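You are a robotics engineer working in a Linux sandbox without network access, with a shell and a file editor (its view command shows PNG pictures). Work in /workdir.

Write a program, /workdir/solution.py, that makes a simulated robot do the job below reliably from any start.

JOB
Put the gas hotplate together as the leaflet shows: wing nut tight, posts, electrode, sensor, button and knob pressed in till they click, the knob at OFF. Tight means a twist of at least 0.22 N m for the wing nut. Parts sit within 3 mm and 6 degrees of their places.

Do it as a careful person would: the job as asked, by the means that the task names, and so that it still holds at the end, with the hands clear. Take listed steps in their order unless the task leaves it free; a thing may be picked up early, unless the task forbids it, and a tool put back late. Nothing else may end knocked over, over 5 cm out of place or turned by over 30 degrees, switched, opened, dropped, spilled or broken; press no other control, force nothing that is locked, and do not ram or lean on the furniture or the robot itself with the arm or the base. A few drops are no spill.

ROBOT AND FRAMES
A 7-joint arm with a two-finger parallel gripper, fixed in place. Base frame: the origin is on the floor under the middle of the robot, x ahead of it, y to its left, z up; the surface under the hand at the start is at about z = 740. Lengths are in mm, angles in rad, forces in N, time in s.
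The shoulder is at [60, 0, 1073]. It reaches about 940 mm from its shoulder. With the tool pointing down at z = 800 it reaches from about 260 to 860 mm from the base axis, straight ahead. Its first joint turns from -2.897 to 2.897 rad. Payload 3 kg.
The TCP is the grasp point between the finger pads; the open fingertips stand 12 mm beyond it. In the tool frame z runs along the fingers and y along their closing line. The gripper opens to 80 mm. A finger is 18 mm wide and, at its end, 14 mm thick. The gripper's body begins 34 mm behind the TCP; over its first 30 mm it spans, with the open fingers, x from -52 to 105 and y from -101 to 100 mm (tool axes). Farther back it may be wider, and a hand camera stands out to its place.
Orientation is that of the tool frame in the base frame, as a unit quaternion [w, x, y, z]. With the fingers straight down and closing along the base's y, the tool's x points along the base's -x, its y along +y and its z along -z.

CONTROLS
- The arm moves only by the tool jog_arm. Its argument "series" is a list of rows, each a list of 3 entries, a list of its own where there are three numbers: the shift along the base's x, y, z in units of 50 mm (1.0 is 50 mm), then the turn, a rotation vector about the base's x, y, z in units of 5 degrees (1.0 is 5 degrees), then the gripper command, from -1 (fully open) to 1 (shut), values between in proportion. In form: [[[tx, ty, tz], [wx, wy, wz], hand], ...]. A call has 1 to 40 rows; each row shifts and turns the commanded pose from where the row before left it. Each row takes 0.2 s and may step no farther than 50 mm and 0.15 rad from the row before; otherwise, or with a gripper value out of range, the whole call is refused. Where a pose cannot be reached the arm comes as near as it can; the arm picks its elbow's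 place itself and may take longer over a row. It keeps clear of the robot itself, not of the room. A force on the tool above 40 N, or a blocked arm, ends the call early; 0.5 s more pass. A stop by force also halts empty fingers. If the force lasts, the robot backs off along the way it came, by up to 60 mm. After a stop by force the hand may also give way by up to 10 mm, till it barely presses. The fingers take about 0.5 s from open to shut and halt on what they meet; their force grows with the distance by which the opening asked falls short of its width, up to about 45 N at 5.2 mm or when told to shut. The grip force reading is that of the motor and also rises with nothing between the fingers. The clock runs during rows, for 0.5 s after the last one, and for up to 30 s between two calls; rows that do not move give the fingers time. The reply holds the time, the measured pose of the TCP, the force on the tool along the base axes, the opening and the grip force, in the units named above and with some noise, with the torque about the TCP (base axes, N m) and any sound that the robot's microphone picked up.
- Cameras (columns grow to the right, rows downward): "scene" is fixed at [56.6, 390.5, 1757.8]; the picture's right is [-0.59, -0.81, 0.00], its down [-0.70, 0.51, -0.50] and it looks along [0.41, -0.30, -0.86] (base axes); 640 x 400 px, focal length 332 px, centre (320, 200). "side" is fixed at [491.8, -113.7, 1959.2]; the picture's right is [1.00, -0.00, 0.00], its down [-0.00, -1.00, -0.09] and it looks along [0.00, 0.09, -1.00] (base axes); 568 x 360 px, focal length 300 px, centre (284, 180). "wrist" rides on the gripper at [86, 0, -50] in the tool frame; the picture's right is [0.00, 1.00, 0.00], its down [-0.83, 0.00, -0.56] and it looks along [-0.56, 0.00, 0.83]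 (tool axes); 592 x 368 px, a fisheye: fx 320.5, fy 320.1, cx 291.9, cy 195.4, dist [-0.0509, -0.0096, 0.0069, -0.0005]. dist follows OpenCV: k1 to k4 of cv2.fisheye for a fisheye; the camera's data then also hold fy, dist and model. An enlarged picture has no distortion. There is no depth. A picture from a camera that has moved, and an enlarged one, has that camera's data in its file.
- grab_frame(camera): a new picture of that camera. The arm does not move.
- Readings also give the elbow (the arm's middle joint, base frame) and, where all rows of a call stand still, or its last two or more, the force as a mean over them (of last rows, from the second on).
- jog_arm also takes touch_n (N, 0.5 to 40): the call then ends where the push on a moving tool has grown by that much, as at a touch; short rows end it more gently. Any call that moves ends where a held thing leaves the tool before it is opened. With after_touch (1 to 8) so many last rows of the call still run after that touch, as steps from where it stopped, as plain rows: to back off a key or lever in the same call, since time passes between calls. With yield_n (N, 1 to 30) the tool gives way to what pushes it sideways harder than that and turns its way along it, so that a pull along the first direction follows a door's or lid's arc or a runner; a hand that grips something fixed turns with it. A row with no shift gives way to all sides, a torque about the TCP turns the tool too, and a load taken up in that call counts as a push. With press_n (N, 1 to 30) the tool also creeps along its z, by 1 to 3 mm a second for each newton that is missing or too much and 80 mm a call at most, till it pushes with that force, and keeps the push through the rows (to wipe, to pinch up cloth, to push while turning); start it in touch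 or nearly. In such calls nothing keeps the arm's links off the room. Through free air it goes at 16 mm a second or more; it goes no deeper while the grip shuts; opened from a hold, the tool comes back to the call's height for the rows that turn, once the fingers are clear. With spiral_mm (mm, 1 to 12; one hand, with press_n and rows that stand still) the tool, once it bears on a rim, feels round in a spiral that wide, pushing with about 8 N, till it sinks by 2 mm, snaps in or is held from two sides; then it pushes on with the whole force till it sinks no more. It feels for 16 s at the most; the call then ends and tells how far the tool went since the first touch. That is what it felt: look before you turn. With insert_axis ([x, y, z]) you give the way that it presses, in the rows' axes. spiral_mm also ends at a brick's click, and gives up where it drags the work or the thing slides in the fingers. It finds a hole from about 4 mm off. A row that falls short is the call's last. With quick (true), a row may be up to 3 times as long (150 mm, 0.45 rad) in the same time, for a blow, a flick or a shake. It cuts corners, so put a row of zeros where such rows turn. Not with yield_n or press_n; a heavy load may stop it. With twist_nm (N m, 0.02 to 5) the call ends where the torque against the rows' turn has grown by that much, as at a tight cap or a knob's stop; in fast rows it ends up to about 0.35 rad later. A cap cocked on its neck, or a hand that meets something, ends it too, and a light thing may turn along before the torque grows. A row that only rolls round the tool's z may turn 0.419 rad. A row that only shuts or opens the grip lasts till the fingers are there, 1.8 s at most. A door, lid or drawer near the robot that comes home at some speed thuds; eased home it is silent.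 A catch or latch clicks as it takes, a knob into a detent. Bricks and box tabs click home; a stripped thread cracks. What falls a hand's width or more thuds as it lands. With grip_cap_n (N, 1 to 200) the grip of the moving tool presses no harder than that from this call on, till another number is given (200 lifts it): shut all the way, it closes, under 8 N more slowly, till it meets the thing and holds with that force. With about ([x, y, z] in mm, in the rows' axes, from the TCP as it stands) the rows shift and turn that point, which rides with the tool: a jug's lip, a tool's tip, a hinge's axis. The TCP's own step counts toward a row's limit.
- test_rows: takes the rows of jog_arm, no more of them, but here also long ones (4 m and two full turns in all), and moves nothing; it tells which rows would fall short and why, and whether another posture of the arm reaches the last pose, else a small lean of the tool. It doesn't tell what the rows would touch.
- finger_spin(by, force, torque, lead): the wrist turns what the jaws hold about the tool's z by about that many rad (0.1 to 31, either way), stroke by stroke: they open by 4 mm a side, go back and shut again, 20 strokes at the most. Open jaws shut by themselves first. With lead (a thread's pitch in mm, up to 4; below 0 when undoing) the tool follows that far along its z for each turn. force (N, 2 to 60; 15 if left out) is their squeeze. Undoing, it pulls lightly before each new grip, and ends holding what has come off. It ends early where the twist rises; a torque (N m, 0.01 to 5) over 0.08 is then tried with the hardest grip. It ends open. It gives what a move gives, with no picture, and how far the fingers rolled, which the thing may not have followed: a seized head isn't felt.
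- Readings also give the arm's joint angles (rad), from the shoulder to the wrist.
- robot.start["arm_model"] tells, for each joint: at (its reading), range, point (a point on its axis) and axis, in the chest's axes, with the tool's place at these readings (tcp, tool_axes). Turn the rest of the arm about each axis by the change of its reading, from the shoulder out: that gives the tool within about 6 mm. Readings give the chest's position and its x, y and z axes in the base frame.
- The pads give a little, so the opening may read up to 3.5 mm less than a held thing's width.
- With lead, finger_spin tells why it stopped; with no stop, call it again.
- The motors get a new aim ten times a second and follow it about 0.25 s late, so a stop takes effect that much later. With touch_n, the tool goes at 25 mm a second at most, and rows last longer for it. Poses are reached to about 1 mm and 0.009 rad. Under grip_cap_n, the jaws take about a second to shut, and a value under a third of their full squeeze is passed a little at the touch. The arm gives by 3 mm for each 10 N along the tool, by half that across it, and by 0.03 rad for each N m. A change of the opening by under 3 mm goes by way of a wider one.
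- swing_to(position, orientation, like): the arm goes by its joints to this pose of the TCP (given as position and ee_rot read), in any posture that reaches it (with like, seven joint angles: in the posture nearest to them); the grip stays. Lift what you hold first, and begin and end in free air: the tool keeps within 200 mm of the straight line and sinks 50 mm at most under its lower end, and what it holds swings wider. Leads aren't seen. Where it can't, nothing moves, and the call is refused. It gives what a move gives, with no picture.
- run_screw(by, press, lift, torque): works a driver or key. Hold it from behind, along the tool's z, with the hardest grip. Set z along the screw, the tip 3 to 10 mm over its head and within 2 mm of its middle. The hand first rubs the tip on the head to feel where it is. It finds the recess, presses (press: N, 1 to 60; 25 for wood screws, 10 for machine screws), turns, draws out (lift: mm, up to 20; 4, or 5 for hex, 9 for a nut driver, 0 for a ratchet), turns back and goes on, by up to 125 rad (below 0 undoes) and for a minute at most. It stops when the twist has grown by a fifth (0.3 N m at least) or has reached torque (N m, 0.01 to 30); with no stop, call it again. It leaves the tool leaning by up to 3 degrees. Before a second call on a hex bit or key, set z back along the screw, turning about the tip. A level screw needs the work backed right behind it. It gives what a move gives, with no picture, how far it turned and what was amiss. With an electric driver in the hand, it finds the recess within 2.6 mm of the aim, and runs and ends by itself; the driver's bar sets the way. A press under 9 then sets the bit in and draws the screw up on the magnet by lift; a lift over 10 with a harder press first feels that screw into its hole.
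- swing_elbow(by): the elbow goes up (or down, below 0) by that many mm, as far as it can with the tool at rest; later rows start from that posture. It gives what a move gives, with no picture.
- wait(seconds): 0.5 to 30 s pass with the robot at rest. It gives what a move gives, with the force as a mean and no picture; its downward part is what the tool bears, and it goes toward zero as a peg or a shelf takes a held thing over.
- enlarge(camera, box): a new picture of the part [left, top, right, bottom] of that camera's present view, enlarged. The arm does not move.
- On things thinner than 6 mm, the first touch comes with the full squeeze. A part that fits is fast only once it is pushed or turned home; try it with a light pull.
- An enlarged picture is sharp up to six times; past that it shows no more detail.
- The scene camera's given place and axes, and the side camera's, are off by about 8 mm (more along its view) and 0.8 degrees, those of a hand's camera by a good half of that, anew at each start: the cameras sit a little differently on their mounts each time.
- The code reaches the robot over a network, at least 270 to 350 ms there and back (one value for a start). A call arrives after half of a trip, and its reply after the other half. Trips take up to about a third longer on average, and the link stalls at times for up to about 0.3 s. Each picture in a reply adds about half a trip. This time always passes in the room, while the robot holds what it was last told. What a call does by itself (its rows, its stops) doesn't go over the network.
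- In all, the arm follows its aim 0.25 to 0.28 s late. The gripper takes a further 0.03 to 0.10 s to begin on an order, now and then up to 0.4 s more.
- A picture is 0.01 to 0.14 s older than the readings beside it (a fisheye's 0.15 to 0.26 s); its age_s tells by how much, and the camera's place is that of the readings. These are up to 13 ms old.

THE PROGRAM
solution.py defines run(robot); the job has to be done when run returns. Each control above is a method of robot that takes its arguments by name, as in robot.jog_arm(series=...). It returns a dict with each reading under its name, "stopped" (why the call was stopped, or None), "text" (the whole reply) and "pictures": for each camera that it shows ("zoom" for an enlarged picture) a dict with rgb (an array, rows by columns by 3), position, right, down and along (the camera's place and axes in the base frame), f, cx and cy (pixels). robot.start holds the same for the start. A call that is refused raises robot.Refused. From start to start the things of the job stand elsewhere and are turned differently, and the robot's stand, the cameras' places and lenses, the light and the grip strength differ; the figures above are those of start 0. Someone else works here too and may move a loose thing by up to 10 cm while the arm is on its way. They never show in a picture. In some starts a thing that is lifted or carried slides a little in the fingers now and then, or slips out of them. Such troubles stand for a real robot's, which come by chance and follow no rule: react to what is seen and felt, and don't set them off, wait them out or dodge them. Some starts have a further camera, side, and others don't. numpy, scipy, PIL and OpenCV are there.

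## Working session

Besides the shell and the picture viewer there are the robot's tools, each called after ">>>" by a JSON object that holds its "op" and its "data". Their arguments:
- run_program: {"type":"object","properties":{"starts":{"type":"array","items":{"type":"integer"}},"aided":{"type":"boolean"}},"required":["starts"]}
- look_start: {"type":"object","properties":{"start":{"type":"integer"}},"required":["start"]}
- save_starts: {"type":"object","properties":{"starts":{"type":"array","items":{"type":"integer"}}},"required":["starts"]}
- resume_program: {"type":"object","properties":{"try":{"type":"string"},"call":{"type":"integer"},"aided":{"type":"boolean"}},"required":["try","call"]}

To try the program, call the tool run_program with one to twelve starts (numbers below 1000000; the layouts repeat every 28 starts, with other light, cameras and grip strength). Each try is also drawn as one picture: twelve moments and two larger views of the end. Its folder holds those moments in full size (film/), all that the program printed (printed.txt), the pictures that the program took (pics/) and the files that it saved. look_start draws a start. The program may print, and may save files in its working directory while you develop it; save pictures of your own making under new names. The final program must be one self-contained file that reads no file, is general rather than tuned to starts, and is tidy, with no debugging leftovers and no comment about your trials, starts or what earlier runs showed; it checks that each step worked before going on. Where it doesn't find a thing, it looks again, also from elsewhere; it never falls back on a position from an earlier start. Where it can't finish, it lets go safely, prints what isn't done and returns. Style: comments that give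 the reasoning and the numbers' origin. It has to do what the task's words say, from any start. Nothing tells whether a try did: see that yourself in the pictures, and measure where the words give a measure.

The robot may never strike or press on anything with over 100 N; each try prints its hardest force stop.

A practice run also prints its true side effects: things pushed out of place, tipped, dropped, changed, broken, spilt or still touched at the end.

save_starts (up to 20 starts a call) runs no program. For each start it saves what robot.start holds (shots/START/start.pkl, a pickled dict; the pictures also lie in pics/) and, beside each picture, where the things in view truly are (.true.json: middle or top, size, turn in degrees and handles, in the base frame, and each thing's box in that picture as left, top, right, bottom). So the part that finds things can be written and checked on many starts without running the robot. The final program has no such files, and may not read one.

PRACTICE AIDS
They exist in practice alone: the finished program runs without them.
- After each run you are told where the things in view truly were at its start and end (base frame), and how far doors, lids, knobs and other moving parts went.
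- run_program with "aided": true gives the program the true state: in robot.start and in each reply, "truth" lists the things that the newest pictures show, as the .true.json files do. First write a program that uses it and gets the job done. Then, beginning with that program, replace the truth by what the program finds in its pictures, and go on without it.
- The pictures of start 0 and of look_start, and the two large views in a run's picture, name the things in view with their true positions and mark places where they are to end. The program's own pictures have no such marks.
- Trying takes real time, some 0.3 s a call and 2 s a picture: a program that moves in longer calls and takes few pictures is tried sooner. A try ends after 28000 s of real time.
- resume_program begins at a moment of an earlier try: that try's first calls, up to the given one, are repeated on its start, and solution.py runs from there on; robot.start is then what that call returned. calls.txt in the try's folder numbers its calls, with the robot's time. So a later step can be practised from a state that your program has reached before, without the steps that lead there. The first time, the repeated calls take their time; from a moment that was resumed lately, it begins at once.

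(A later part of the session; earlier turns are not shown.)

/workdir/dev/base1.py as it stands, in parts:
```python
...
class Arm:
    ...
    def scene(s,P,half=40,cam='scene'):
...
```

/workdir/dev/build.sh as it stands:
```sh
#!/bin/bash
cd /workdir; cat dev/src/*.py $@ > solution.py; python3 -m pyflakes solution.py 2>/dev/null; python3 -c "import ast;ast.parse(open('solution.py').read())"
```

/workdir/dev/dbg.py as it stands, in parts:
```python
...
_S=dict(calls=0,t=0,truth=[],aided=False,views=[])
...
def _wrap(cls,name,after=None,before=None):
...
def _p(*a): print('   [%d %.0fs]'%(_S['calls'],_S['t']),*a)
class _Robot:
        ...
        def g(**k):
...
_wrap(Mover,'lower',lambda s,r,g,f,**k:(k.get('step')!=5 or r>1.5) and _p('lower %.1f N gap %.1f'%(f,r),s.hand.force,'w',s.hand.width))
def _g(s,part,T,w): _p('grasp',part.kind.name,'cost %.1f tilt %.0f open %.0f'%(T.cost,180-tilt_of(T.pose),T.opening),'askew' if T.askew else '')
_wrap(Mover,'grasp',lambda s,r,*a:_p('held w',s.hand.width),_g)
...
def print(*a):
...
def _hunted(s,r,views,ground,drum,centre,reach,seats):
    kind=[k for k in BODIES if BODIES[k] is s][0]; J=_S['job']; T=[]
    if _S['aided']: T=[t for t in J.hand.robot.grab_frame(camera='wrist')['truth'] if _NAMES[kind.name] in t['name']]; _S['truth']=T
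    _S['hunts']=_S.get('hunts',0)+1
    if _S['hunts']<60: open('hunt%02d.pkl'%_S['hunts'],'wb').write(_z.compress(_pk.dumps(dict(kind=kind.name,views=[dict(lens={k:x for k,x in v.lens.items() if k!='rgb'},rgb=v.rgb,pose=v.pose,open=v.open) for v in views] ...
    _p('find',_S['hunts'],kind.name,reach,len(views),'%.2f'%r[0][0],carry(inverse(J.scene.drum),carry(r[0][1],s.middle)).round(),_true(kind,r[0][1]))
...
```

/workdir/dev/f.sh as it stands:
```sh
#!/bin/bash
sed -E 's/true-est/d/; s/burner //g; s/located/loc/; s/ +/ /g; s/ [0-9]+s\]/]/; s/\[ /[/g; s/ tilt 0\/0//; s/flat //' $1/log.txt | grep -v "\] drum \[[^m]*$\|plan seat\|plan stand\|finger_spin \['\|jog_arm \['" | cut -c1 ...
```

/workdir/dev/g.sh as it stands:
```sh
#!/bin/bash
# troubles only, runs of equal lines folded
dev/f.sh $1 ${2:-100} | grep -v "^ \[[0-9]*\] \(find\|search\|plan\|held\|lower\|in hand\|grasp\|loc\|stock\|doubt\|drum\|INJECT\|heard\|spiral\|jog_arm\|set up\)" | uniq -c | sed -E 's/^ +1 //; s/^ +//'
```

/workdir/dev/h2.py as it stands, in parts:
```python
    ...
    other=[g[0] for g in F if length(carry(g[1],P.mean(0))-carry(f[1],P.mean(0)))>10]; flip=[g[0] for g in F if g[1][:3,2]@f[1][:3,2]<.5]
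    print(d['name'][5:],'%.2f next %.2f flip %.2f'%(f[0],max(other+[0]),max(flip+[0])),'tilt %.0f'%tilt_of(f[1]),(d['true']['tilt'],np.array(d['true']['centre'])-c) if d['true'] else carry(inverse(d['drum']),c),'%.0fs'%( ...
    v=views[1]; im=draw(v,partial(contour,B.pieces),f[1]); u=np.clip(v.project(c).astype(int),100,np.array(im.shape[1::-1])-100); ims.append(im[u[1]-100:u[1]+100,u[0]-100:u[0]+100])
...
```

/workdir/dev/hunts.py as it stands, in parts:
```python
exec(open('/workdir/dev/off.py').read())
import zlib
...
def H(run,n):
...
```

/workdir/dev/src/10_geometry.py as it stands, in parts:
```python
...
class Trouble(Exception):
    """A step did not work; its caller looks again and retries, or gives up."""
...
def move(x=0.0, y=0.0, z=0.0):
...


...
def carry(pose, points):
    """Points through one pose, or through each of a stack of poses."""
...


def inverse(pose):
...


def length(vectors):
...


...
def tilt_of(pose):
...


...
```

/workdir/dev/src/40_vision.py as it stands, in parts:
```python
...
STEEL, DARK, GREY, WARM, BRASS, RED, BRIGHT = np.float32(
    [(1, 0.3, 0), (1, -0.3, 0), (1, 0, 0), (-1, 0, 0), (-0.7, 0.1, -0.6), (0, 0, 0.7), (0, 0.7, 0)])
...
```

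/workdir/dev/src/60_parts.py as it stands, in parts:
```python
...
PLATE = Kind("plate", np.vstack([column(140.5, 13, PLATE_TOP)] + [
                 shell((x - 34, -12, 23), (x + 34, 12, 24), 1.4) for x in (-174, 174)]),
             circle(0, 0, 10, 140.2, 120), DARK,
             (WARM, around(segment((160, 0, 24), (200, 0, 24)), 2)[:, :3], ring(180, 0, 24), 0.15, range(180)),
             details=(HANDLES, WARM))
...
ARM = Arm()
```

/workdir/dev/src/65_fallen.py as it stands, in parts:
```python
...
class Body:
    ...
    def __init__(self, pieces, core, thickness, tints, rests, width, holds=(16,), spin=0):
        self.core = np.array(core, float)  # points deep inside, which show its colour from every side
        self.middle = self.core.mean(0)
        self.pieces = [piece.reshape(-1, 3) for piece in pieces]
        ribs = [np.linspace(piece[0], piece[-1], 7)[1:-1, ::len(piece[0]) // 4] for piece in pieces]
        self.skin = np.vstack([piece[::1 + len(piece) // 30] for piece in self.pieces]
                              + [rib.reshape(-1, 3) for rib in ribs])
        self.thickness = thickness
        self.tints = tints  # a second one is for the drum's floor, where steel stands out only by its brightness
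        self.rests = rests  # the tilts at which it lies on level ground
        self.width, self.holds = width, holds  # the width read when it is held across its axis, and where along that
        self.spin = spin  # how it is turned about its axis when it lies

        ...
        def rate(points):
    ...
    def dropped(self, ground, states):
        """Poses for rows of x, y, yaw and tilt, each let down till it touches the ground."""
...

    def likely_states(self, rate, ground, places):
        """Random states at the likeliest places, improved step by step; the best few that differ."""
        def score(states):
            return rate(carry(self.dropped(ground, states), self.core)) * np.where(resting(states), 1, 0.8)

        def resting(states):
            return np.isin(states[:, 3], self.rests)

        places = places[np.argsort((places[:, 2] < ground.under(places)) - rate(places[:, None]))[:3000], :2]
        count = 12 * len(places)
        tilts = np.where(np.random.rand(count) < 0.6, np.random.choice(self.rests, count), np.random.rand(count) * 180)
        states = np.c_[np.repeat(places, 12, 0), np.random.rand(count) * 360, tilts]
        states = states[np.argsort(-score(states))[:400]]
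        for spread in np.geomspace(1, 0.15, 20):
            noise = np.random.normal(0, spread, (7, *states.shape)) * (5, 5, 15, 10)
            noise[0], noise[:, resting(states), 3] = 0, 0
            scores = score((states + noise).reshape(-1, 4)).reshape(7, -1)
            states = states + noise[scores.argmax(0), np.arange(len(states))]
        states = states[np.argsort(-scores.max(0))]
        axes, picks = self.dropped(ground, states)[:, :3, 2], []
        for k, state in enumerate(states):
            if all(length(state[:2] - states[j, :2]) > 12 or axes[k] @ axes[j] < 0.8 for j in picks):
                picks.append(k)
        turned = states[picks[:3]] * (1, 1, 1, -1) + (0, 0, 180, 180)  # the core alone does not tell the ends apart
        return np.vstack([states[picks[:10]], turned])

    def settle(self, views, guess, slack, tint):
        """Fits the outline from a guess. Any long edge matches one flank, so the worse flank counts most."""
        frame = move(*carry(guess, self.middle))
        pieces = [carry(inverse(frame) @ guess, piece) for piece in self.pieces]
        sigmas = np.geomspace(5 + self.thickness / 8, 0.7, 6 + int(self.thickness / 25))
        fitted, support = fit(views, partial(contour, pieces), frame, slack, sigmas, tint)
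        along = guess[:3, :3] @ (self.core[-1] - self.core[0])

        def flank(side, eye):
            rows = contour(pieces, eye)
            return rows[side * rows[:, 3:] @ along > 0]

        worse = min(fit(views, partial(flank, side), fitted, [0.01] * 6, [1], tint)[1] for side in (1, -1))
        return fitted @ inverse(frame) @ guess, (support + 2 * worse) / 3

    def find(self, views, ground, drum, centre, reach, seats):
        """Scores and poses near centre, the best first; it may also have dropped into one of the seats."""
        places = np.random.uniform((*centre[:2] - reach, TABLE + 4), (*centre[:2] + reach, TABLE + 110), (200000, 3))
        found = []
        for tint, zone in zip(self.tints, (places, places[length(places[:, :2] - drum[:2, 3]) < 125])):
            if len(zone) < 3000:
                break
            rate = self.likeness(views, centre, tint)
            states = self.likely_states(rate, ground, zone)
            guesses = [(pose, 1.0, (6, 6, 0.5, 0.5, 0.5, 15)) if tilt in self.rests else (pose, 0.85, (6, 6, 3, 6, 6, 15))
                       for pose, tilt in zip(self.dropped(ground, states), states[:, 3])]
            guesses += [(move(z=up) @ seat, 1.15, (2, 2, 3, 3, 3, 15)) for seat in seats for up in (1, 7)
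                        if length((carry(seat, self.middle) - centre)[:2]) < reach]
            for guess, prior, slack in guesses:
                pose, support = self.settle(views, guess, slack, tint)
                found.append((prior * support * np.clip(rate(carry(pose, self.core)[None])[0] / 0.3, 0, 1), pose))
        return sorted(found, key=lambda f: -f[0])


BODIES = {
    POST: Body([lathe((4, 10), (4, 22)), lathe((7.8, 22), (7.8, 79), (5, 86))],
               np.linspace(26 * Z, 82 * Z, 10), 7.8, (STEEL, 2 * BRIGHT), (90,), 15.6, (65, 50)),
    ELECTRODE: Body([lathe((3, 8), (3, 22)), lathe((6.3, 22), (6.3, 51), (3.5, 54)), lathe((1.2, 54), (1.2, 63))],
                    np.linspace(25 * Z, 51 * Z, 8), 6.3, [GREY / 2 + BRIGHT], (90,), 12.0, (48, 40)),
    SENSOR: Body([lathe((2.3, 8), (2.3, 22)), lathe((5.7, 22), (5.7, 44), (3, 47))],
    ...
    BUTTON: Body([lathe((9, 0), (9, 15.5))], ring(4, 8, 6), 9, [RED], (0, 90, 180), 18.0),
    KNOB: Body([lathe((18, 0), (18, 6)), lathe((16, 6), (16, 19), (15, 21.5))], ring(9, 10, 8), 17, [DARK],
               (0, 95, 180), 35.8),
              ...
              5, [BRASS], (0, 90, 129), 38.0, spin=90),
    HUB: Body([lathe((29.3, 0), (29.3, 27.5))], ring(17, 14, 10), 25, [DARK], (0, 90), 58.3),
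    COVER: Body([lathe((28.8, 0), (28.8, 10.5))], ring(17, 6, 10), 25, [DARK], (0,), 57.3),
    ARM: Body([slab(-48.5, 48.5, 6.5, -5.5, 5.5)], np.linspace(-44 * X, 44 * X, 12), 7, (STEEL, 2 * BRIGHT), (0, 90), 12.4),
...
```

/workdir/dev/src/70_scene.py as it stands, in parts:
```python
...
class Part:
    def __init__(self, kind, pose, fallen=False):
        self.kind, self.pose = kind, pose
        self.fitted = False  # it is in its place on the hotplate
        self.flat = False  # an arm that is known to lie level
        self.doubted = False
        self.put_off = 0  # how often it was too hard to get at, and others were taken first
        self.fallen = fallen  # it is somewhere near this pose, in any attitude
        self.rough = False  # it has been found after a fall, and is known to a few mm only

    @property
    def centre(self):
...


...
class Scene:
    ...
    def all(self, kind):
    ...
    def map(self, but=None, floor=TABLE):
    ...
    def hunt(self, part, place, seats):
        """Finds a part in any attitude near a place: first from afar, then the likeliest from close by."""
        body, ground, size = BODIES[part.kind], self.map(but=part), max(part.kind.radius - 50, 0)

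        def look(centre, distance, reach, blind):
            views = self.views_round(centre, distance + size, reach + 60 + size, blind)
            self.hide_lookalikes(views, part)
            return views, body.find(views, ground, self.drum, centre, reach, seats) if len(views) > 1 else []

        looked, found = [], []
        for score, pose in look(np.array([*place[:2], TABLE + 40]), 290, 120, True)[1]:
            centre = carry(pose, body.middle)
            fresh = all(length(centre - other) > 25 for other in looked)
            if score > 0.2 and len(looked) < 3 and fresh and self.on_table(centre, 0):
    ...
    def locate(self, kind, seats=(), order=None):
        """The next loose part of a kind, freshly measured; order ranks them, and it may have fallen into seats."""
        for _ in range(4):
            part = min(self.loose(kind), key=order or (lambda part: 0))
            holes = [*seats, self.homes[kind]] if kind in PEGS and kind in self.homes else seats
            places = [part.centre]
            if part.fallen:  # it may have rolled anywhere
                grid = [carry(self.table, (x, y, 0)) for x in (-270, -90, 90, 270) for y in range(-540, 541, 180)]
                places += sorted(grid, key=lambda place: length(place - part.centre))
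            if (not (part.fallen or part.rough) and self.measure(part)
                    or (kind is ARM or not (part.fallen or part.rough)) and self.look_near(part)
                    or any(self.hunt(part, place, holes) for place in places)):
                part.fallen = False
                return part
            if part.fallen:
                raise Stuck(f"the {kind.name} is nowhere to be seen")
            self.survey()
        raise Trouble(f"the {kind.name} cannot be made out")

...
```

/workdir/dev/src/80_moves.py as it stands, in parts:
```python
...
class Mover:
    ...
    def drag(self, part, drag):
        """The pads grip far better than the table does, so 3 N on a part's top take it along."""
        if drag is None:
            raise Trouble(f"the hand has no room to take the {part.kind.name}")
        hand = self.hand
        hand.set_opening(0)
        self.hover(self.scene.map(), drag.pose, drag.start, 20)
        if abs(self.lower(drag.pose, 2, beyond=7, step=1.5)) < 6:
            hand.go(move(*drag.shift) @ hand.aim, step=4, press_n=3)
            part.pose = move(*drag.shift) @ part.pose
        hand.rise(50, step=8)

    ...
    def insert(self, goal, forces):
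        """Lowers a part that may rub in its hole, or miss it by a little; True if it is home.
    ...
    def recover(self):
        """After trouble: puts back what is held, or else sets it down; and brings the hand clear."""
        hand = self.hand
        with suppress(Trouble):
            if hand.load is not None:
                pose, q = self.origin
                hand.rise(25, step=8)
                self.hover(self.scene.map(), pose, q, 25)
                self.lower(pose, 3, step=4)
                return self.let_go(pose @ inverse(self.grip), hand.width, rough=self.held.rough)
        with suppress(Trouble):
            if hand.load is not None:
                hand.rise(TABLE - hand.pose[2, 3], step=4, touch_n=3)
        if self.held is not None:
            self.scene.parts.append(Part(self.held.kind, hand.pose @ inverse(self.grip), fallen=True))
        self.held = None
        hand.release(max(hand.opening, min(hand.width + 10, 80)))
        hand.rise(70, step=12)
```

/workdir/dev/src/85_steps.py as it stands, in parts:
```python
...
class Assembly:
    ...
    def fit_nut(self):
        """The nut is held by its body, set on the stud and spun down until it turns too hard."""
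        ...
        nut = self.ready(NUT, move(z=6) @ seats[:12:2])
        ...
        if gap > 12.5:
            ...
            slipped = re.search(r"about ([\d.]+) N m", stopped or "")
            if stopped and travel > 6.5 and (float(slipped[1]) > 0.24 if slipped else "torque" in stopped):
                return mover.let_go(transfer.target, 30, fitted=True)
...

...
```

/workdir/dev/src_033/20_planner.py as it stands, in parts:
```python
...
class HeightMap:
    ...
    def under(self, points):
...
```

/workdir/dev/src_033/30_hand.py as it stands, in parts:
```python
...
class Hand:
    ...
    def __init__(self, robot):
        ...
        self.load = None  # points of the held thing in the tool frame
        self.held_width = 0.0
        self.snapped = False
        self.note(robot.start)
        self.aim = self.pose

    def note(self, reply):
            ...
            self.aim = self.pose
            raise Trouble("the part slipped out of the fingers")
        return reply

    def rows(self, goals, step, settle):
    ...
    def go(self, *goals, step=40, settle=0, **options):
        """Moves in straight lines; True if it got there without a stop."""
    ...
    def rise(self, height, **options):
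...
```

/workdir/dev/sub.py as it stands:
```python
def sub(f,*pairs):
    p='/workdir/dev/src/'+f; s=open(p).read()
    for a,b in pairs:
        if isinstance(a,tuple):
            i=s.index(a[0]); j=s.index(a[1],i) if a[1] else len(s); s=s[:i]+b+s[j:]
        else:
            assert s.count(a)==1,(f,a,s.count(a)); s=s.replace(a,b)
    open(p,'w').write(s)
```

```bash
cd /workdir; cat > /tmp/p.py <<'E'
import sys; sys.path.insert(0,'/workdir/dev')
from sub import sub
sub('65_fallen.py',(("    def likely_states(","    def settle("),'''    def likely_states(self, rate, ground, places):
        """Random states at the likeliest places, improved step by step; the best few that differ.

        Each way of resting is searched by itself, and so are all other tilts: colour alone hardly tells them apart.
        """
        def score(states):
            return rate(carry(self.dropped(ground, states), self.core))

        places = places[np.argsort((places[:, 2] < ground.under(places)) - rate(places[:, None]))[:3000], :2]
        count, likely = 6 * len(places), []
        for rest in (*self.rests, None):
            tilts = np.random.rand(count) * 180 if rest is None else np.full(count, rest)
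            states = np.c_[np.repeat(places, 6, 0), np.random.rand(count) * 360, tilts]
            states = states[np.argsort(-score(states))[:200]]
            for spread in np.geomspace(1, 0.15, 20):
                noise = np.random.normal(0, spread, (7, *states.shape)) * (5, 5, 15, 10 * (rest is None))
                noise[0] = 0
                scores = score((states + noise).reshape(-1, 4)).reshape(7, -1)
                states = states + noise[scores.argmax(0), np.arange(len(states))]
            states = states[np.argsort(-scores.max(0))]
            axes, picks = self.dropped(ground, states)[:, :3, 2], []
            for k, state in enumerate(states):
                if all(length(state[:2] - states[j, :2]) > 12 or axes[k] @ axes[j] < 0.8 for j in picks):
                    picks.append(k)
            likely += list(states[picks[:5]])
            if rest in (90, None):  # the core does not tell the ends apart
                likely += list(states[picks[:2]] * (1, 1, 1, -1) + (0, 0, 180, 180))
        return np.array(likely)

'''),
("def find(self, views, ground, drum, centre, reach, seats):","def find(self, views, ground, dark, centre, reach, seats):"),
("""the best first; it may also have dropped into one of the seats.\"\"\"
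""","""the best first; it may also have dropped into one of the seats.

        dark holds the middles of the drum and the plate, where the second tint is tried as well.
        \"\"\"
"""),
("        for tint, zone in zip(self.tints, (places, places[length(places[:, :2] - drum[:2, 3]) < 125])):\n",
 "        for tint, zone in zip(self.tints, (places, places[length(places[:, None, :2] - dark).min(1) < 125])):\n"),
("""            guesses = [(pose, 1.0, (6, 6, 0.5, 0.5, 0.5, 15)) if tilt in self.rests else (pose, 0.85, (6, 6, 3, 6, 6, 15))
""","""            guesses = [(pose, 1.0, (6, 6, 0.2, 0.3, 0.3, 15)) if tilt in self.rests
                       else (pose, 0.85, (6, 6, 3, 6, 6, 15))
"""),
("# a second one is for the drum's floor, where steel stands out only by its brightness","# a second one is for dark ground, where it stands out in another way than on wood"),
("17, [DARK],","17, (DARK, GREY),"),("25, [DARK], (0, 90), 58.3","25, (DARK, GREY), (0, 90), 58.3"),("25, [DARK], (0,), 57.3","25, (DARK, GREY), (0,), 57.3"))
sub('70_scene.py',("""max(part.kind.radius - 50, 0)

""","""max(part.kind.radius - 50, 0)
        dark = np.array([self.drum[:2, 3]] + [plate.centre[:2] for plate in self.all(PLATE)])

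"""),("body.find(views, ground, self.drum, centre","body.find(views, ground, dark, centre"),
("        self.fallen = fallen  # it is somewhere near this pose, in any attitude\n","        self.fallen = fallen  # it is somewhere near this pose, in any attitude\n        self.trail = []  # places on the way that it was being carried along when it fell\n"),
("places = [part.centre]\n","places = [part.centre, *part.trail]\n"),
("                part.fallen = False\n                return part","                part.fallen, part.trail = False, []\n                return part"))
sub('30_hand.py',("        self.held_width = 0.0\n","        self.held_width = 0.0\n        self.last_held = None  # where it was last felt between the pads\n"),
("""            raise Trouble("the part slipped out of the fingers")
""","""            raise Trouble("the part slipped out of the fingers")
        self.last_held = self.pose[:3, 3]
"""))
sub('80_moves.py',("""            self.scene.parts.append(Part(self.held.kind, hand.pose @ inverse(self.grip), fallen=True))
""","""            part = Part(self.held.kind, hand.pose @ inverse(self.grip), fallen=True)
            stops = int(length((hand.last_held - part.centre)[:2]) / 150 + 1.5)
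            part.trail = list(np.linspace(part.centre, hand.last_held, stops)[1:])
            self.scene.parts.append(part)
"""))
sub('85_steps.py',("travel > 6.5 and","travel > 4 and"))
E
python3 /tmp/p.py
sed -i "s/centre=centre,reach=reach,seats/dark=drum,centre=centre,reach=reach,seats/" dev/dbg.py
cat > /tmp/t3.py <<'E'
exec(open('/workdir/dev/hunts.py').read())
NM={'plate':'crepe'}
for a in sys.argv[1:]:
  run,ns=a.split(':')
  for n in map(int,ns.split(',')):
    d=H(run,n); k=d['kind']; B=BODIES[k]; t0=time.time()
    dark=d.get('dark',np.array([d['drum'][:2,3],carry(d['drum'],(12,397,0))[:2]]))
    F=B.find(d['views'],d['ground'],dark,d['centre'],d['reach'],d['seats']); f=F[0]; c=carry(f[1],B.middle)
    t=min(d['truth'],key=lambda t:length(t['centre']-c),default=None)
    other=[g[0] for g in F if length(carry(g[1],B.middle)-c)>12]
    print(run,n,k.name,d['reach'],'%.2f next %.2f'%(f[0],max(other+[0])),'tilt %.0f'%tilt_of(f[1]),(t['tilt'],np.array(t['centre'])-c) if t else '','%.0fs'%(time.time()-t0))
E
ls runs/034*/hunt*.pkl | wc -l; grep -h "\] find" runs/035_start{10,3}/log.txt | grep -v cover | cut -c1-120; python3 /tmp/t3.py 035_start7:1,2,3,4,7 035_start10:1,2,4,5,12,13,3,7 035_start3:1,2
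```

```text
236
035_start7 1 hub 120 0.79 next 0.28 tilt 0 (0, array([-0.9,  0.1,  0.3])) 3s
035_start7 2 hub 20 0.67 next 0.12 tilt 1 (0, array([-0.8, -0.3,  0.8])) 3s
035_start7 3 hub 120 0.70 next 0.26 tilt 0 (0, array([-0.9,  0. ,  0.3])) 5s
035_start7 4 hub 20 0.71 next 0.14 tilt 1 (0, array([-0.9,  0.1,  0.3])) 3s
035_start7 7 hub 120 0.11 next 0.10 tilt 79 (0, array([  12.8, -187.1,  -18.8])) 5s
035_start10 1 cover 120 0.29 next 0.26 tilt 95 (0, array([184.3, 378.7, -30.1])) 4s
035_start10 2 cover 120 0.30 next 0.25 tilt 85 (0, array([184.1, 379.1, -31. ])) 4s
035_start10 4 cover 120 0.46 next 0.27 tilt 0 (0, array([-0.7,  0.5, -2. ])) 4s
035_start10 5 cover 20 0.37 next 0.14 tilt 167 (0, array([-1.3, -0.2, -2.3])) 4s
035_start10 12 cover 120 0.55 next 0.22 tilt 11 (0, array([-1.2, -1.3, -0.6])) 3s
035_start10 13 cover 20 0.38 next 0.13 tilt 168 (0, array([-1.1, -0.3, -1.6])) 4s
035_start10 3 cover 20 0.12 next 0.12 tilt 116 (0, array([236.1, 350.9, -35.6])) 4s
035_start10 7 cover 120 0.19 next 0.16 tilt 94 (0, array([ 97.8, 345.3, -45.6])) 3sTraceback (most recent call last):
  File "/tmp/t3.py", line 6, in <module>
    d=H(run,n); k=d['kind']; B=BODIES[k]; t0=time.time()
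  File "<string>", line 5, in H
FileNotFoundError: [Errno 2] No such file or directory: '/workdir/runs/035_start3/hunt01.pkl'
```

```bash
cd /workdir; cat > /tmp/p.py <<'E'
import sys; sys.path.insert(0,'/workdir/dev')
from sub import sub
sub('65_fallen.py',("tilts = np.random.rand(count) * 180 if rest is None else np.full(count, rest)","tilts = np.random.uniform(0, 90, count) if rest is None else np.full(count, rest)"),
("            if rest in (90, None):  # the core does not tell the ends apart\n                likely += list(states[picks[:2]] * (1, 1, 1, -1) + (0, 0, 180, 180))\n",
 "            if rest in (90, None) and self.thickness < 20:  # the core does not tell the ends apart\n                likely += list(states[picks[:4]] * (1, 1, 1, -1) + (0, 0, 180, 180))\n"),
("else (pose, 0.85, (6","else (pose, 0.8, (6"))
E
python3 /tmp/p.py;  python3 /tmp/t3.py 035_start10:4,5,12,13; for r in runs/034*; do grep -h "\] find" $r/log.txt | awk -v r=$r '{print r, $0}' | grep " 20 3 " | head -12 | cut -c1-140; done
```

```text
035_start10 4 cover 120 0.43 next 0.25 tilt 0 (0, array([-0.8,  0.6, -2. ])) 4s
035_start10 5 cover 20 0.38 next 0.13 tilt 0 (0, array([-1.1, -1. , -0.7])) 4s
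035_start10 12 cover 120 0.52 next 0.20 tilt 11 (0, array([-1.2, -1.2, -0.6])) 3s
035_start10 13 cover 20 0.40 next 0.13 tilt 0 (0, array([-0.8, -0.9, -0.7])) 3s
runs/034_start11    [375 789s] find 2 burner arm 20 3 0.30 [-163.   54.   56.] true-est [104.6 -46.2 -22.2] yaw 171.0/-45 tilt 0/162
runs/034_start11    [399 824s] find 5 burner arm 20 3 0.35 [ -20. -203.   27.] true-est [112.7  85.2  30.7] yaw -135.0/-48 tilt 0/1
runs/034_start11    [407 837s] find 6 burner arm 20 3 0.32 [-163.  -54.   55.] true-est [ 93.  -58.9  -8.1] yaw 165.0/-45 tilt 0/163
runs/034_start11    [415 849s] find 7 burner arm 20 3 0.33 [-163.  -54.   56.] true-est [ 93.1 -58.6  -8.6] yaw 165.0/135 tilt 0/162
runs/034_start11    [445 918s] find 9 burner arm 20 3 0.27 [  63. -265.   13.] true-est [  62.5 -112.4  -10.2] yaw -116.0/-48 tilt 90/161
runs/034_start11    [453 932s] find 10 burner arm 20 3 0.29 [  60. -265.   12.] true-est [  64.3 -114.4   -9.2] yaw -116.0/-48 tilt 90/162
runs/034_start11    [461 944s] find 11 burner arm 20 3 0.16 [ -51. -199.   31.] true-est [132.3  60.8  27.2] yaw -135.0/-48 tilt 0/0
runs/034_start11    [637 1326s] find 14 burner arm 20 3 0.16 [ 15. -59.  72.] true-est [-12.1   3.4 -19.3] yaw -135.0/19 tilt 0/90
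runs/034_start11    [662 1365s] find 17 burner arm 20 3 0.17 [ -38. -202.   28.] true-est [125.   72.6  18.9] yaw -135.0/132 tilt 0/172
runs/034_start11    [670 1378s] find 18 burner arm 20 3 0.32 [-163.  -54.   56.] true-est [ 93.  -58.6  -8.2] yaw 165.0/135 tilt 0/162
runs/034_start11    [678 1389s] find 19 burner arm 20 3 0.16 [ -61. -199.   30.] true-est [139.   54.   27.6] yaw -135.0/132 tilt 0/0
runs/034_start11    [708 1450s] find 21 burner arm 20 3 0.39 [-204.  -12.   55.] true-est [  92.1 -119.2   -7.8] yaw 165.0/45 tilt 0/170
runs/034_start4    [116 253s] find 2 burner arm 20 3 0.10 [116.  52.  71.] true-est [-37.4  29.8 -41.8] yaw 139.0/-9 tilt 6/90
runs/034_start4    [132 278s] find 4 burner arm 20 3 0.31 [-163.   54.   56.] true-est [ 164.3 -118.8   -8.4] yaw -90.0/0 tilt 0/160
runs/034_start4    [162 341s] find 6 burner arm 20 3 0.35 [-205.  -11.   63.] true-est [205.4 -51.9  -4.8] yaw -90.0/-89 tilt 0/2
runs/034_start4    [170 353s] find 7 burner arm 20 3 0.38 [-205.  -10.   63.] true-est [205.5 -53.4  -5. ] yaw -90.0/91 tilt 0/2
runs/034_start4    [178 365s] find 8 burner arm 20 3 0.31 [-163.   54.   56.] true-est [ 163.7 -118.9   -8.1] yaw -90.0/-180 tilt 0/159
runs/034_start4    [210 418s] find 10 burner arm 20 3 0.39 [-205.  -11.   63.] true-est [205.5 -51.8  -4.6] yaw -90.0/91 tilt 0/2
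runs/034_start4    [218 430s] find 11 burner arm 20 3 0.38 [-204.  -11.   61.] true-est [205.2 -52.5  -3.1] yaw -90.0/91 tilt 0/2
runs/034_start4    [226 441s] find 12 burner arm 20 3 0.28 [-182.   54.   56.] true-est [ 182.7 -119.    -8.2] yaw -90.0/-180 tilt 0/159
runs/034_start4    [254 487s] find 14 burner arm 20 3 0.38 [-205.   -5.   63.] true-est [205.7 -57.7  -5.3] yaw -90.0/91 tilt 0/2
runs/034_start4    [262 499s] find 15 burner arm 20 3 0.34 [-205.   12.   60.] true-est [205.  -74.6  -1.9] yaw -90.0/-90 tilt 0/7
runs/034_start4    [270 511s] find 16 burner arm 20 3 0.33 [-162.  -54.   55.] true-est [163.   -7.4  -7.6] yaw -90.0/0 tilt 0/164
runs/034_start4    [298 557s] find 18 burner arm 20 3 0.28 [-182.   54.   54.] true-est [ 182.3 -118.5   -6.8] yaw -90.0/0 tilt 0/168
runs/034_start6    [498 1072s] find 2 cover 20 3 0.46 [-23. 161.   3.] true-est [ 0.3 -1.5  2.2] yaw 57.0/75 tilt 180/1
runs/034_start6    [579 1387s] find 4 wing nut 20 3 0.62 [-0. -1. 81.] true-est [-0.1 -0.8  0. ] yaw 43.0/43 tilt 0/2
runs/034_start6    [604 1432s] find 6 wing nut 20 3 0.62 [ 0. -1. 81.] true-est [ 0.6 -0.6  0.6] yaw 45.0/44 tilt 0/1
runs/034_start6    [629 1475s] find 8 wing nut 20 3 0.64 [ 0. -2. 81.] true-est [ 0.4 -0.9  0.3] yaw 44.0/45 tilt 0/4
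runs/034_start6    [654 1519s] find 10 wing nut 20 3 0.66 [ 1. -2. 81.] true-est [ 0.5 -0.3  0.6] yaw 44.0/45 tilt 0/3
runs/034_start6    [679 1562s] find 12 wing nut 20 3 0.66 [ 2. -3. 81.] true-est [-0.1 -0.7  0.4] yaw 44.0/44 tilt 0/0
runs/034_start6    [704 1606s] find 14 wing nut 20 3 0.67 [ 3. -4. 81.] true-est [ 0.1 -0.6  0.8] yaw 44.0/44 tilt 0/2
runs/034_start6    [729 1652s] find 16 wing nut 20 3 0.68 [ 4. -5. 81.] true-est [ 0.5 -0.9  0.7] yaw 43.0/43 tilt 0/2
runs/034_start6    [747 1685s] find 18 wing nut 20 3 0.69 [ 4. -6. 81.] true-est [ 0.6 -0.7  0.6] yaw 43.0/43 tilt 0/1
runs/034_start6    [765 1717s] find 20 wing nut 20 3 0.69 [ 4. -6. 81.] true-est [ 0.7 -0.7  0.1] yaw 43.0/43 tilt 0/2
runs/034_start6    [783 1749s] find 22 wing nut 20 3 0.65 [ 4. -6. 81.] true-est [ 0.7 -0.8  0.2] yaw 43.0/44 tilt 0/1
runs/034_start6    [801 1780s] find 24 wing nut 20 3 0.66 [ 4. -6. 81.] true-est [ 0.5 -0.6  0.9] yaw 43.0/43 tilt 0/3
runs/034_start9    [185 382s] find 3 burner arm 20 3 0.29 [-182.   54.   54.] true-est [236.3 -22.2 -25.3] yaw -96.0/-179 tilt 180/169
runs/034_start9    [193 394s] find 4 burner arm 20 3 0.34 [-164.   54.   55.] true-est [217.7 -22.7 -26.1] yaw -96.0/1 tilt 180/166
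runs/034_start9    [201 405s] find 5 burner arm 20 3 0.06 [96. 82. 71.] true-est [-46.1 -51.9 -37.1] yaw -96.0/8 tilt 180/90
runs/034_start9    [231 463s] find 7 burner arm 20 3 0.40 [-206.    8.   66.] true-est [259.   25.2 -26. ] yaw -96.0/-89 tilt 180/1
runs/034_start9    [239 474s] find 8 burner arm 20 3 0.40 [-206.   10.   65.] true-est [259.1  23.5 -25. ] yaw -96.0/-89 tilt 180/1
runs/034_start9    [267 520s] find 10 burner arm 20 3 0.33 [-206.   10.   65.] true-est [258.9  23.  -24.6] yaw -96.0/91 tilt 180/1
runs/034_start9    [275 532s] find 11 burner arm 20 3 0.40 [-206.    8.   66.] true-est [259.1  25.  -26. ] yaw -96.0/91 tilt 180/2
runs/034_start9    [283 543s] find 12 burner arm 20 3 0.33 [-164.   53.   56.] true-est [217.5 -21.6 -26.8] yaw -96.0/-179 tilt 180/167
runs/034_start9    [311 592s] find 14 burner arm 20 3 0.38 [-205.  -11.   65.] true-est [ 106.4 -216.5  -44.5] yaw 6.0/-89 tilt 90/1
runs/034_start9    [319 604s] find 15 burner arm 20 3 0.38 [-206.    6.   64.] true-est [ 106.8 -233.3  -43.5] yaw 6.0/91 tilt 90/1
runs/034_start9    [327 616s] find 16 burner arm 20 3 0.33 [-164.   53.   56.] true-est [217.5 -21.9 -26.8] yaw -96.0/1 tilt 180/165
runs/034_start9    [355 666s] find 18 burner arm 20 3 0.39 [-205.  -14.   61.] true-est [ 105.3 -214.7  -39.8] yaw 6.0/-87 tilt 90/12
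```

```bash
cd /workdir; cat > /tmp/p.py <<'E'
import sys; sys.path.insert(0,'/workdir/dev')
from sub import sub
sub('80_moves.py',('''so 3 N on a part's top take it along."""''','''so a light press on a part's top takes it along."""'''),
("""            hand.go(move(*drag.shift) @ hand.aim, step=4, press_n=3)
""","""            hand.rise(-1.8, step=1, settle=1)  # the arm gives 3 mm for each 10 N
            hand.go(move(*drag.shift) @ hand.aim, step=4, touch_n=10)
"""))
E
python3 /tmp/p.py
cat >> dev/dbg.py <<'E'
def _pic(s,v,*a,**k): _S['view']=v
_wrap(Eye,'picture',_pic)
def _dumpst(s,r,p):
    v=_S['view']
    if p.kind is ARM or not r: open('still%04d.pkl'%_S['calls'],'wb').write(_z.compress(_pk.dumps(dict(kind=p.kind.name,ok=r,pose=p.pose,views=[dict(lens={k:x for k,x in v.lens.items() if k!='rgb'},rgb=v.rgb,pose=v.pose,open=v.open)])),1))
_wrap(Scene,'still_there',_dumpst)
_wrap(Hand,'rise',lambda s,r,h,**k:h==-1.8 and _p('press',s.force))
E
dev/build.sh dev/dbg.py
```

```text
(no output)
```

>>> {"op": "run_program", "data": {"starts": [30,32,33,35], "aided": true}}

```text
start 30: the program ran to its end; ended at 1478 s after 625 calls; force stops 0; side effects: none; picture: runs/036_start30/film.png
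truly, at the start (base frame, mm): gas hotplate drum middle [450.0, -365.0, 784.0], turned -135.0 degrees; burner hub middle [479.0, -104.0, 754.0], turned -101.0 degrees; burner arm middle [116.0, -463.0, 747.0], turned -39.0 degrees; burner arm middle [418.0, -683.0, 747.0], turned -152.0 degrees; burner arm middle [206.0, -367.0, 747.0], turned -76.0 degrees; burner arm middle [251.0, -543.0, 762.0], turned -71.0 degrees; burner arm middle [297.0, -476.0, 752.0], turned 108.0 degrees; burner arm middle [368.0, -650.0, 762.0], turned 54.0 degrees; burner cover middle [725.0, 151.0, 745.0], turned -37.0 degrees; crepe plate middle [752.0, -141.0, 752.0], turned -137.0 degrees; wing nut middle [592.0, -45.0, 749.0], turned -102.0 degrees; plate post middle [208.0, -654.0, 788.0], turned -148.0 degrees; plate post middle [232.0, -692.0, 788.0], turned -148.0 degrees; plate post middle [256.0, -730.0, 788.0], turned -148.0 degrees; spark electrode middle [184.0, -616.0, 776.0], turned -148.0 degrees; flame sensor middle [160.0, -578.0, 776.0], turned -148.0 degrees
truly, at the end (base frame, mm): gas hotplate drum middle [450.0, -365.0, 784.0], turned -135.0 degrees; burner hub middle [477.0, -393.0, 776.0], turned -135.0 degrees; burner arm middle [538.0, -410.0, 791.0], turned -15.0 degrees; burner arm middle [521.0, -349.0, 791.0], turned 45.0 degrees; burner arm middle [416.0, -377.0, 791.0], turned 165.0 degrees; burner arm middle [493.0, -454.0, 791.0], turned -75.0 degrees; burner arm middle [432.0, -438.0, 791.0], turned -136.0 degrees; burner arm middle [460.0, -332.0, 791.0], turned 105.0 degrees; crepe plate middle [479.0, -393.0, 844.0], turned -135.0 degrees; wing nut middle [477.0, -393.0, 823.0], turned 151.0 degrees; plate post middle [560.0, -476.0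, 802.0], turned 2.0 degrees; plate post middle [363.0, -423.0, 802.0], turned -133.0 degrees; plate post middle [508.0, -279.0, 802.0], turned 92.0 degrees; gas knob middle [373.0, -252.0, 811.0], turned -131.0 degrees; red spark button middle [330.0, -295.0, 808.0], turned 128.0 degrees; hotplate leaflet middle [878.0, -414.0, 873.0], turned -140.0 degrees
[] drops 0 troubles 3    [625 1478s] end cpu 175 mem 299

start 32: the program ran to its end; ended at 1518 s after 621 calls; force stops 0; side effects: none; picture: runs/036_start32/film.png
truly, at the start (base frame, mm): gas hotplate drum middle [576.0, -90.0, 784.0], turned -90.0 degrees; burner hub middle [412.0, 164.0, 754.0], turned -174.0 degrees; burner arm middle [423.0, -424.0, 747.0], turned 32.0 degrees; burner arm middle [533.0, -308.0, 762.0], turned -89.0 degrees; burner arm middle [562.0, -532.0, 747.0], turned -88.0 degrees; burner arm middle [420.0, -296.0, 747.0], turned -140.0 degrees; burner arm middle [795.0, -297.0, 747.0], turned -65.0 degrees; burner arm middle [725.0, -529.0, 747.0], turned -83.0 degrees; burner cover middle [411.0, 435.0, 745.0], turned -72.0 degrees; crepe plate middle [621.0, 354.0, 752.0], turned -94.0 degrees; wing nut middle [346.0, 199.0, 749.0], turned -104.0 degrees; plate post middle [623.0, -437.0, 788.0], turned -91.0 degrees; plate post middle [668.0, -438.0, 788.0], turned -91.0 degrees; plate post middle [713.0, -438.0, 788.0], turned -91.0 degrees; spark electrode middle [578.0, -437.0, 776.0], turned -91.0 degrees; flame sensor middle [533.0, -436.0, 776.0], turned -91.0 degrees
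truly, at the end (base frame, mm): gas hotplate drum middle [576.0, -90.0, 784.0], turned -90.0 degrees; burner hub middle [615.0, -90.0, 776.0], turned 150.0 degrees; burner arm middle [669.0, -122.0, 791.0], turned -30.0 degrees; burner arm middle [559.0, -121.0, 791.0], turned -150.0 degrees; burner arm middle [560.0, -58.0, 791.0], turned 150.0 degrees; burner arm middle [614.0, -153.0, 791.0], turned -90.0 degrees; burner arm middle [669.0, -58.0, 791.0], turned 30.0 degrees; burner arm middle [615.0, -26.0, 791.0], turned 90.0 degrees; burner cover middle [615.0, -90.0, 808.0], turned -127.0 degrees; crepe plate middle [615.0, -90.0, 844.0], turned -90.0 degrees; plate post middle [733.0, -90.0, 802.0], turned 45.0 degrees; plate post middle [556.0, -192.0, 802.0], turned -121.0 degrees; plate post middle [556.0, 12.0, 802.0], turned 105.0 degrees; gas knob middle [442.0, -65.0, 811.0], turned -89.0 degrees; red spark button middle [442.0, -125.0, 809.0], turned 38.0 degrees; burner arm rest middle [599.0, -306.0, 750.0], turned -179.0 degrees
[] drops 0 troubles 1    [620 1518s] end cpu 172 mem 295

start 33: the program ran to its end; ended at 1133 s after 527 calls; force stops 0; side effects: none; picture: runs/036_start33/film.png
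truly, at the start (base frame, mm): gas hotplate drum middle [507.0, 379.0, 784.0], turned -45.0 degrees; burner hub middle [233.0, 434.0, 754.0], turned 100.0 degrees; burner arm middle [571.0, 84.0, 751.0], turned -13.0 degrees; burner arm middle [638.0, 187.0, 762.0], turned -47.0 degrees; burner arm middle [671.0, 217.0, 762.0], turned -47.0 degrees; burner arm middle [688.0, 273.0, 761.0], turned -35.0 degrees; burner arm middle [852.0, 322.0, 747.0], turned -88.0 degrees; burner arm middle [780.0, 375.0, 752.0], turned 51.0 degrees; burner cover middle [80.0, 646.0, 745.0], turned -41.0 degrees; crepe plate middle [296.0, 702.0, 752.0], turned -44.0 degrees; wing nut middle [166.0, 528.0, 749.0], turned 98.0 degrees; plate post middle [791.0, 112.0, 788.0], turned -40.0 degrees; plate post middle [820.0, 146.0, 788.0], turned -40.0 degrees; plate post middle [849.0, 181.0, 788.0], turned -40.0 degrees; spark electrode middle [763.0, 77.0, 776.0], turned -40.0 degrees; flame sensor middle [734.0, 43.0, 776.0], turned -40.0 degrees
truly, at the end (base frame, mm): gas hotplate drum middle [507.0, 379.0, 784.0], turned -45.0 degrees; burner hub middle [534.0, 407.0, 776.0], turned 74.0 degrees; burner arm middle [473.0, 391.0, 792.0], turned -164.0 degrees; burner arm middle [578.0, 363.0, 792.0], turned -45.0 degrees; burner arm middle [595.0, 423.0, 792.0], turned 15.0 degrees; burner arm middle [550.0, 468.0, 792.0], turned 75.0 degrees; burner arm middle [489.0, 452.0, 792.0], turned 135.0 degrees; burner arm middle [518.0, 346.0, 792.0], turned -104.0 degrees; burner cover middle [367.0, 542.0, 745.0], turned -61.0 degrees; crepe plate middle [296.0, 702.0, 752.0], turned -44.0 degrees; wing nut middle [166.0, 528.0, 749.0], turned 98.0 degrees; plate post middle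 [791.0, 112.0, 788.0], turned -40.0 degrees; plate post middle [820.0, 146.0, 788.0], turned -40.0 degrees; plate post middle [849.0, 181.0, 788.0], turned -40.0 degrees; spark electrode middle [763.0, 77.0, 776.0], turned -40.0 degrees; flame sensor middle [734.0, 43.0, 776.0], turned -40.0 degrees
['!!! GAVE UP cover', 'Not done: cover, wing nut, electrode, sensor, post, post, post, button, knob, plate'] drops 1 troubles 14    [527 1133s] end cpu 203 mem 303

start 35: the program ran to its end; ended at 2035 s after 842 calls; force stops 1, the hardest at 40 N; side effects: gas button is still touched; picture: runs/036_start35/film.png
truly, at the start (base frame, mm): gas hotplate drum middle [542.0, 344.0, 784.0], turned -45.0 degrees; burner hub middle [248.0, 369.0, 754.0], turned 101.0 degrees; burner arm middle [634.0, 38.0, 747.0], turned 163.0 degrees; burner arm middle [555.0, 79.0, 747.0], turned 31.0 degrees; burner arm middle [701.0, -21.0, 747.0], turned 55.0 degrees; burner arm middle [771.0, 413.0, 747.0], turned -88.0 degrees; burner arm middle [734.0, 328.0, 747.0], turned 29.0 degrees; burner arm middle [775.0, 195.0, 762.0], turned 31.0 degrees; burner cover middle [53.0, 578.0, 745.0], turned -92.0 degrees; crepe plate middle [262.0, 676.0, 752.0], turned 131.0 degrees; wing nut middle [204.0, 460.0, 749.0], turned 104.0 degrees; plate post middle [836.0, 111.0, 788.0], turned -60.0 degrees; plate post middle [875.0, 133.0, 788.0], turned -60.0 degrees; plate post middle [914.0, 155.0, 788.0], turned -60.0 degrees; spark electrode middle [797.0, 89.0, 776.0], turned -60.0 degrees; flame sensor middle [757.0, 67.0, 776.0], turned -60.0 degrees
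truly, at the end (base frame, mm): gas hotplate drum middle [542.0, 344.0, 784.0], turned -45.0 degrees; burner hub middle [569.0, 371.0, 776.0], turned 75.0 degrees; burner arm middle [553.0, 310.0, 791.0], turned -105.0 degrees; burner arm middle [630.0, 388.0, 791.0], turned 16.0 degrees; burner arm middle [585.0, 432.0, 791.0], turned 75.0 degrees; burner arm middle [614.0, 326.0, 791.0], turned -44.0 degrees; burner arm middle [508.0, 354.0, 791.0], turned -165.0 degrees; burner arm middle [524.0, 415.0, 791.0], turned 135.0 degrees; burner cover middle [570.0, 372.0, 808.0], turned -152.0 degrees; crepe plate middle [262.0, 676.0, 752.0], turned 131.0 degrees; wing nut middle [569.0, 371.0, 823.0], turned -1.0 degrees; plate post middle [652.0, 455.0, 802.0], turned -76.0 degrees; plate post middle [600.0, 257.0, 802.0], turned -120.0 degrees; plate post middle [455.0, 402.0, 802.0], turned -91.0 degrees; spark electrode middle [518.0, 320.0, 796.0], turned 29.0 degrees; flame sensor middle [639.0, 353.0, 796.0], turned -46.0 degrees
['!!! OVER BUDGET'] drops 0 troubles 8    [841 2031s] end cpu 265 mem 300
```

```bash
cd /workdir; dev/f.sh runs/036_start33 150 | grep -A16 "DROP cover" ; dev/f.sh runs/036_start33 | tail -8; echo; dev/g.sh runs/036_start35 130;  dev/f.sh runs/036_start35 170 | sed -n '/loc button/,$p' | head -60; grep -h "press\|drag" runs/036*/log.txt
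```

```text
 [369] DROP cover hand [-1. -0. 162.] from [-148. 491. 15.]
 [371] now [(array([-1., 212., 5.]), 0)]
 [383] find 1 cover 120 3 0.32 [31. -128. 51.] d [-264.6 215.1 -45.4] yaw -61.0/-53 tilt 0/83
 [391] find 2 cover 20 3 0.14 [9. -130. 55.] d [-250.8 231.9 -49.6] yaw -61.0/-103 tilt 0/84
 [399] find 3 cover 20 3 0.17 [35. -124. 55.] d [-265.1 210.2 -50.1] yaw -61.0/-43 tilt 0/97
 [407] find 4 cover 120 3 0.71 [0. 212. 5.] d [0. -0.9 0.2] yaw -61.0/170 tilt 0/1
 [415] find 5 cover 20 3 0.56 [0. 211. 4.] d [-0.8 -0.1 1.3] yaw -61.0/-51 tilt 0/1
 [417] loc cover [1. 211. 10.] d [-1.8 -0.5 -0.5] yaw -61.0/46
 [417] drag cover cost 1.3 tilt 0 [-23.7 4. 0. ]
 [421] lower 2.0 N gap 0.3 [-0.5 -0.4 0.7] w 0.0
 [422] press [-1.3 -1. 4.7]
cover: the cover was hemmed in, and has been drawn clear
 [430] loc cover [-22. 214. 10.] d [0.9 0.3 -0.5] yaw -61.0/46
 [430] grasp cover cost 0.4 tilt 0 open 80 
cover: the fingers met something at the cover
 [440] loc cover [-22. 214. 10.] d [0.8 0.5 -0.5] yaw -61.0/46
 [440] grasp cover cost 0.4 tilt 0 open 80 
 [510] grasp cover cost 0.4 tilt 0 open 80 
cover: the fingers met something at the cover
 [520] loc cover [-22. 215. 10.] d [0.9 0.3 -0.5] yaw -61.0/46
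 [520] grasp cover cost 0.4 tilt 0 open 80 
cover: the fingers met something at the cover
!!! GAVE UP cover
Not done: cover, wing nut, electrode, sensor, post, post, post, button, knob, plate
 [527] end cpu 203 mem 303

survey: done
hub: done
arm 1: done
arm 2: the arm has been moved
arm 2: done
arm 3: done
arm 4: done
arm 5: done
arm 6: the arm has been moved
[378] drag arm cost 16.9 tilt 0 [20.9 -11.8 -0. ]
[383] press [-0.5 -0.5 4.2]
[389] drag arm cost 11.5 tilt 0 [19.8 13.6 -0. ]
[394] press [-0.7 -0.5 3.1]
arm 6: done
cover: done
[501] finger_spin STOPPED the twist at the wrist rose to the torque asked for
[503] travel 7.7
wing nut: done
electrode: the electrode has been moved
electrode: done
sensor: done
3 post: done
button: there is no free way
2 button: the button does not click
[749] drag button cost 27.0 tilt 0 [9.4 71.4 0. ]
[754] press [-0.2 -0.1 4.4]
button: the button was hemmed in, and has been drawn clear
button: the button does not click
!!! OVER BUDGET
[841] end cpu 265 mem 300
 [607] loc button [-235. 48. 10.] no truth
 [607] grasp button cost 8.9 tilt 20 open 44 
 [613] held w 17.9
button: there is no free way
 [615] jog_arm STOPPED stopped in row 4: the held thing left the tool; the commanded pose is now the measured one
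 [627] find 1 button 120 3 0.82 [-264. 23. 9.] no truth
 [635] find 2 button 20 3 0.61 [-265. 23. 9.] no truth
 [637] loc button [-264. 23. 10.] no truth
 [637] grasp button cost 8.3 tilt 20 open 44 
 [644] held w 18.2
 [650] in hand no truth w 18.1
 [651] lower 5.0 N gap 8.2 [-0.1 -0.3 0.8] w 18.1
 [652] spiral gap 7.8
 [653] lower 8.0 N gap 7.8 [0.2 1.3 2.2] w 18.0
 [654] jog_arm STOPPED stopped in row 7: it sank and bears again, or is held from two sides; the commanded pose is now the measured one
 [654] spiral gap -0.8
 [655] lower 10.0 N gap -0.8 [0.2 -1.1 1.9] w 18.0
 [661] lower 10.0 N gap 0.3 [0.4 0. 2.1] w 0.2
 [667] lower 14.0 N gap -0.0 [0.4 0.1 1.6] w 0.2
 [673] lower 20.0 N gap 0.1 [-1.2 -0.2 5.2] w 0.2
button: the button does not click
 [687] find 3 button 120 3 0.80 [-159. -25. 68.] no truth
 [695] find 4 button 20 3 0.72 [-160. -25. 68.] no truth
 [695] loc button [-160. -25. 70.] no truth
 [695] grasp button cost 0.3 tilt 0 open 44 
 [699] held w 18.0
 [704] in hand no truth w 18.0
 [705] lower 5.0 N gap 8.3 [-0.2 -1. 0.6] w 18.0
 [706] spiral gap 7.9
 [707] lower 8.0 N gap 8.0 [0.8 0.2 2.6] w 18.0
 [708] jog_arm STOPPED stopped in row 7: it sank and bears again, or is held from two sides; the commanded pose is now the measured one
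 [708] spiral gap -0.4
 [709] lower 10.0 N gap -0.5 [-0.4 0.2 1.4] w 18.0
 [715] lower 10.0 N gap 0.4 [-0.4 0.3 0.8] w 0.4
 [721] lower 14.0 N gap 0.2 [-0.1 0.2 1.5] w 0.4
 [727] lower 20.0 N gap 0.1 [-1.3 -1.5 6. ] w 0.4
button: the button does not click
 [741] find 5 button 120 3 0.78 [-158. -26. 68.] no truth
 [749] find 6 button 20 3 0.61 [-158. -27. 68.] no truth
 [749] loc button [-158. -27. 66.] no truth
 [749] set upright button tilt 180
 [749] drag button cost 27.0 tilt 0 [9.4 71.4 0. ]
 [753] lower 2.0 N gap 0.9 [-0.5 -0.6 0. ] w 0.0
 [754] press [-0.2 -0.1 4.4]
button: the button was hemmed in, and has been drawn clear
 [768] find 7 button 120 3 0.78 [-149. 45. 68.] no truth
 [776] find 8 button 20 3 0.69 [-149. 46. 68.] no truth
 [776] loc button [-149. 46. 70.] no truth
 [776] grasp button cost 0.3 tilt 0 open 36 
 [780] held w 18.0
 [786] in hand no truth w 18.0
 [787] lower 5.0 N gap 8.4 [0.3 -0.2 1.9] w 18.0
 [788] spiral gap 8.2
 [789] lower 8.0 N gap 8.2 [0. -0.1 3.1] w 18.0
 [790] jog_arm STOPPED stopped in row 7: the force on the tool passed its limit at 40 N (the readings are from after the stop); the commanded pose is now the measured one
 [790] spiral gap 3.3
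 [791] lower 10.0 N gap 3.3 [-0.5 0.1 -0.1] w 18.0
 [797] lower 10.0 N gap 0.3 [0.2 -0.3 2. ] w 0.0
 [803] lower 14.0 N gap 0.1 [-1.3 -0.3 2.9] w 0.0
 [809] lower 20.0 N gap 0.1 [-1.5 -0.8 4.8] w 0.0
   [324 690s] plan drag
   [324 690s] drag burner arm cost 9.4 tilt 0 [-120.    -2.2    0. ]
   [330 716s] press [-0.5 -0.5  3.3]
   [342 740s] plan drag
   [342 740s] drag burner arm cost 9.4 tilt 0 [-120.    -2.2    0. ]
   [347 762s] press [0.  1.3 4. ]
   [286 624s] plan drag
   [286 624s] drag burner arm cost 11.9 tilt 20 [-81.2 -43.3   0. ]
   [291 659s] press [-0.4  0.3  3.9]
   [277 594s] plan drag
   [277 594s] drag burner arm cost 15.0 tilt 35 [-0.7 92.  -0. ]
   [282 636s] press [1.  0.  2.5]
   [417 927s] drag cover cost 1.3 tilt 0 [-23.7   4.    0. ]
   [422 944s] press [-1.3 -1.   4.7]
   [378 834s] plan drag
   [378 834s] drag burner arm cost 16.9 tilt 0 [ 20.9 -11.8  -0. ]
   [383 852s] press [-0.5 -0.5  4.2]
   [389 863s] plan drag
   [389 863s] drag burner arm cost 11.5 tilt 0 [19.8 13.6 -0. ]
   [394 881s] press [-0.7 -0.5  3.1]
   [749 1819s] drag button cost 27.0 tilt 0 [ 9.4 71.4  0. ]
   [754 1837s] press [-0.2 -0.1  4.4]
```

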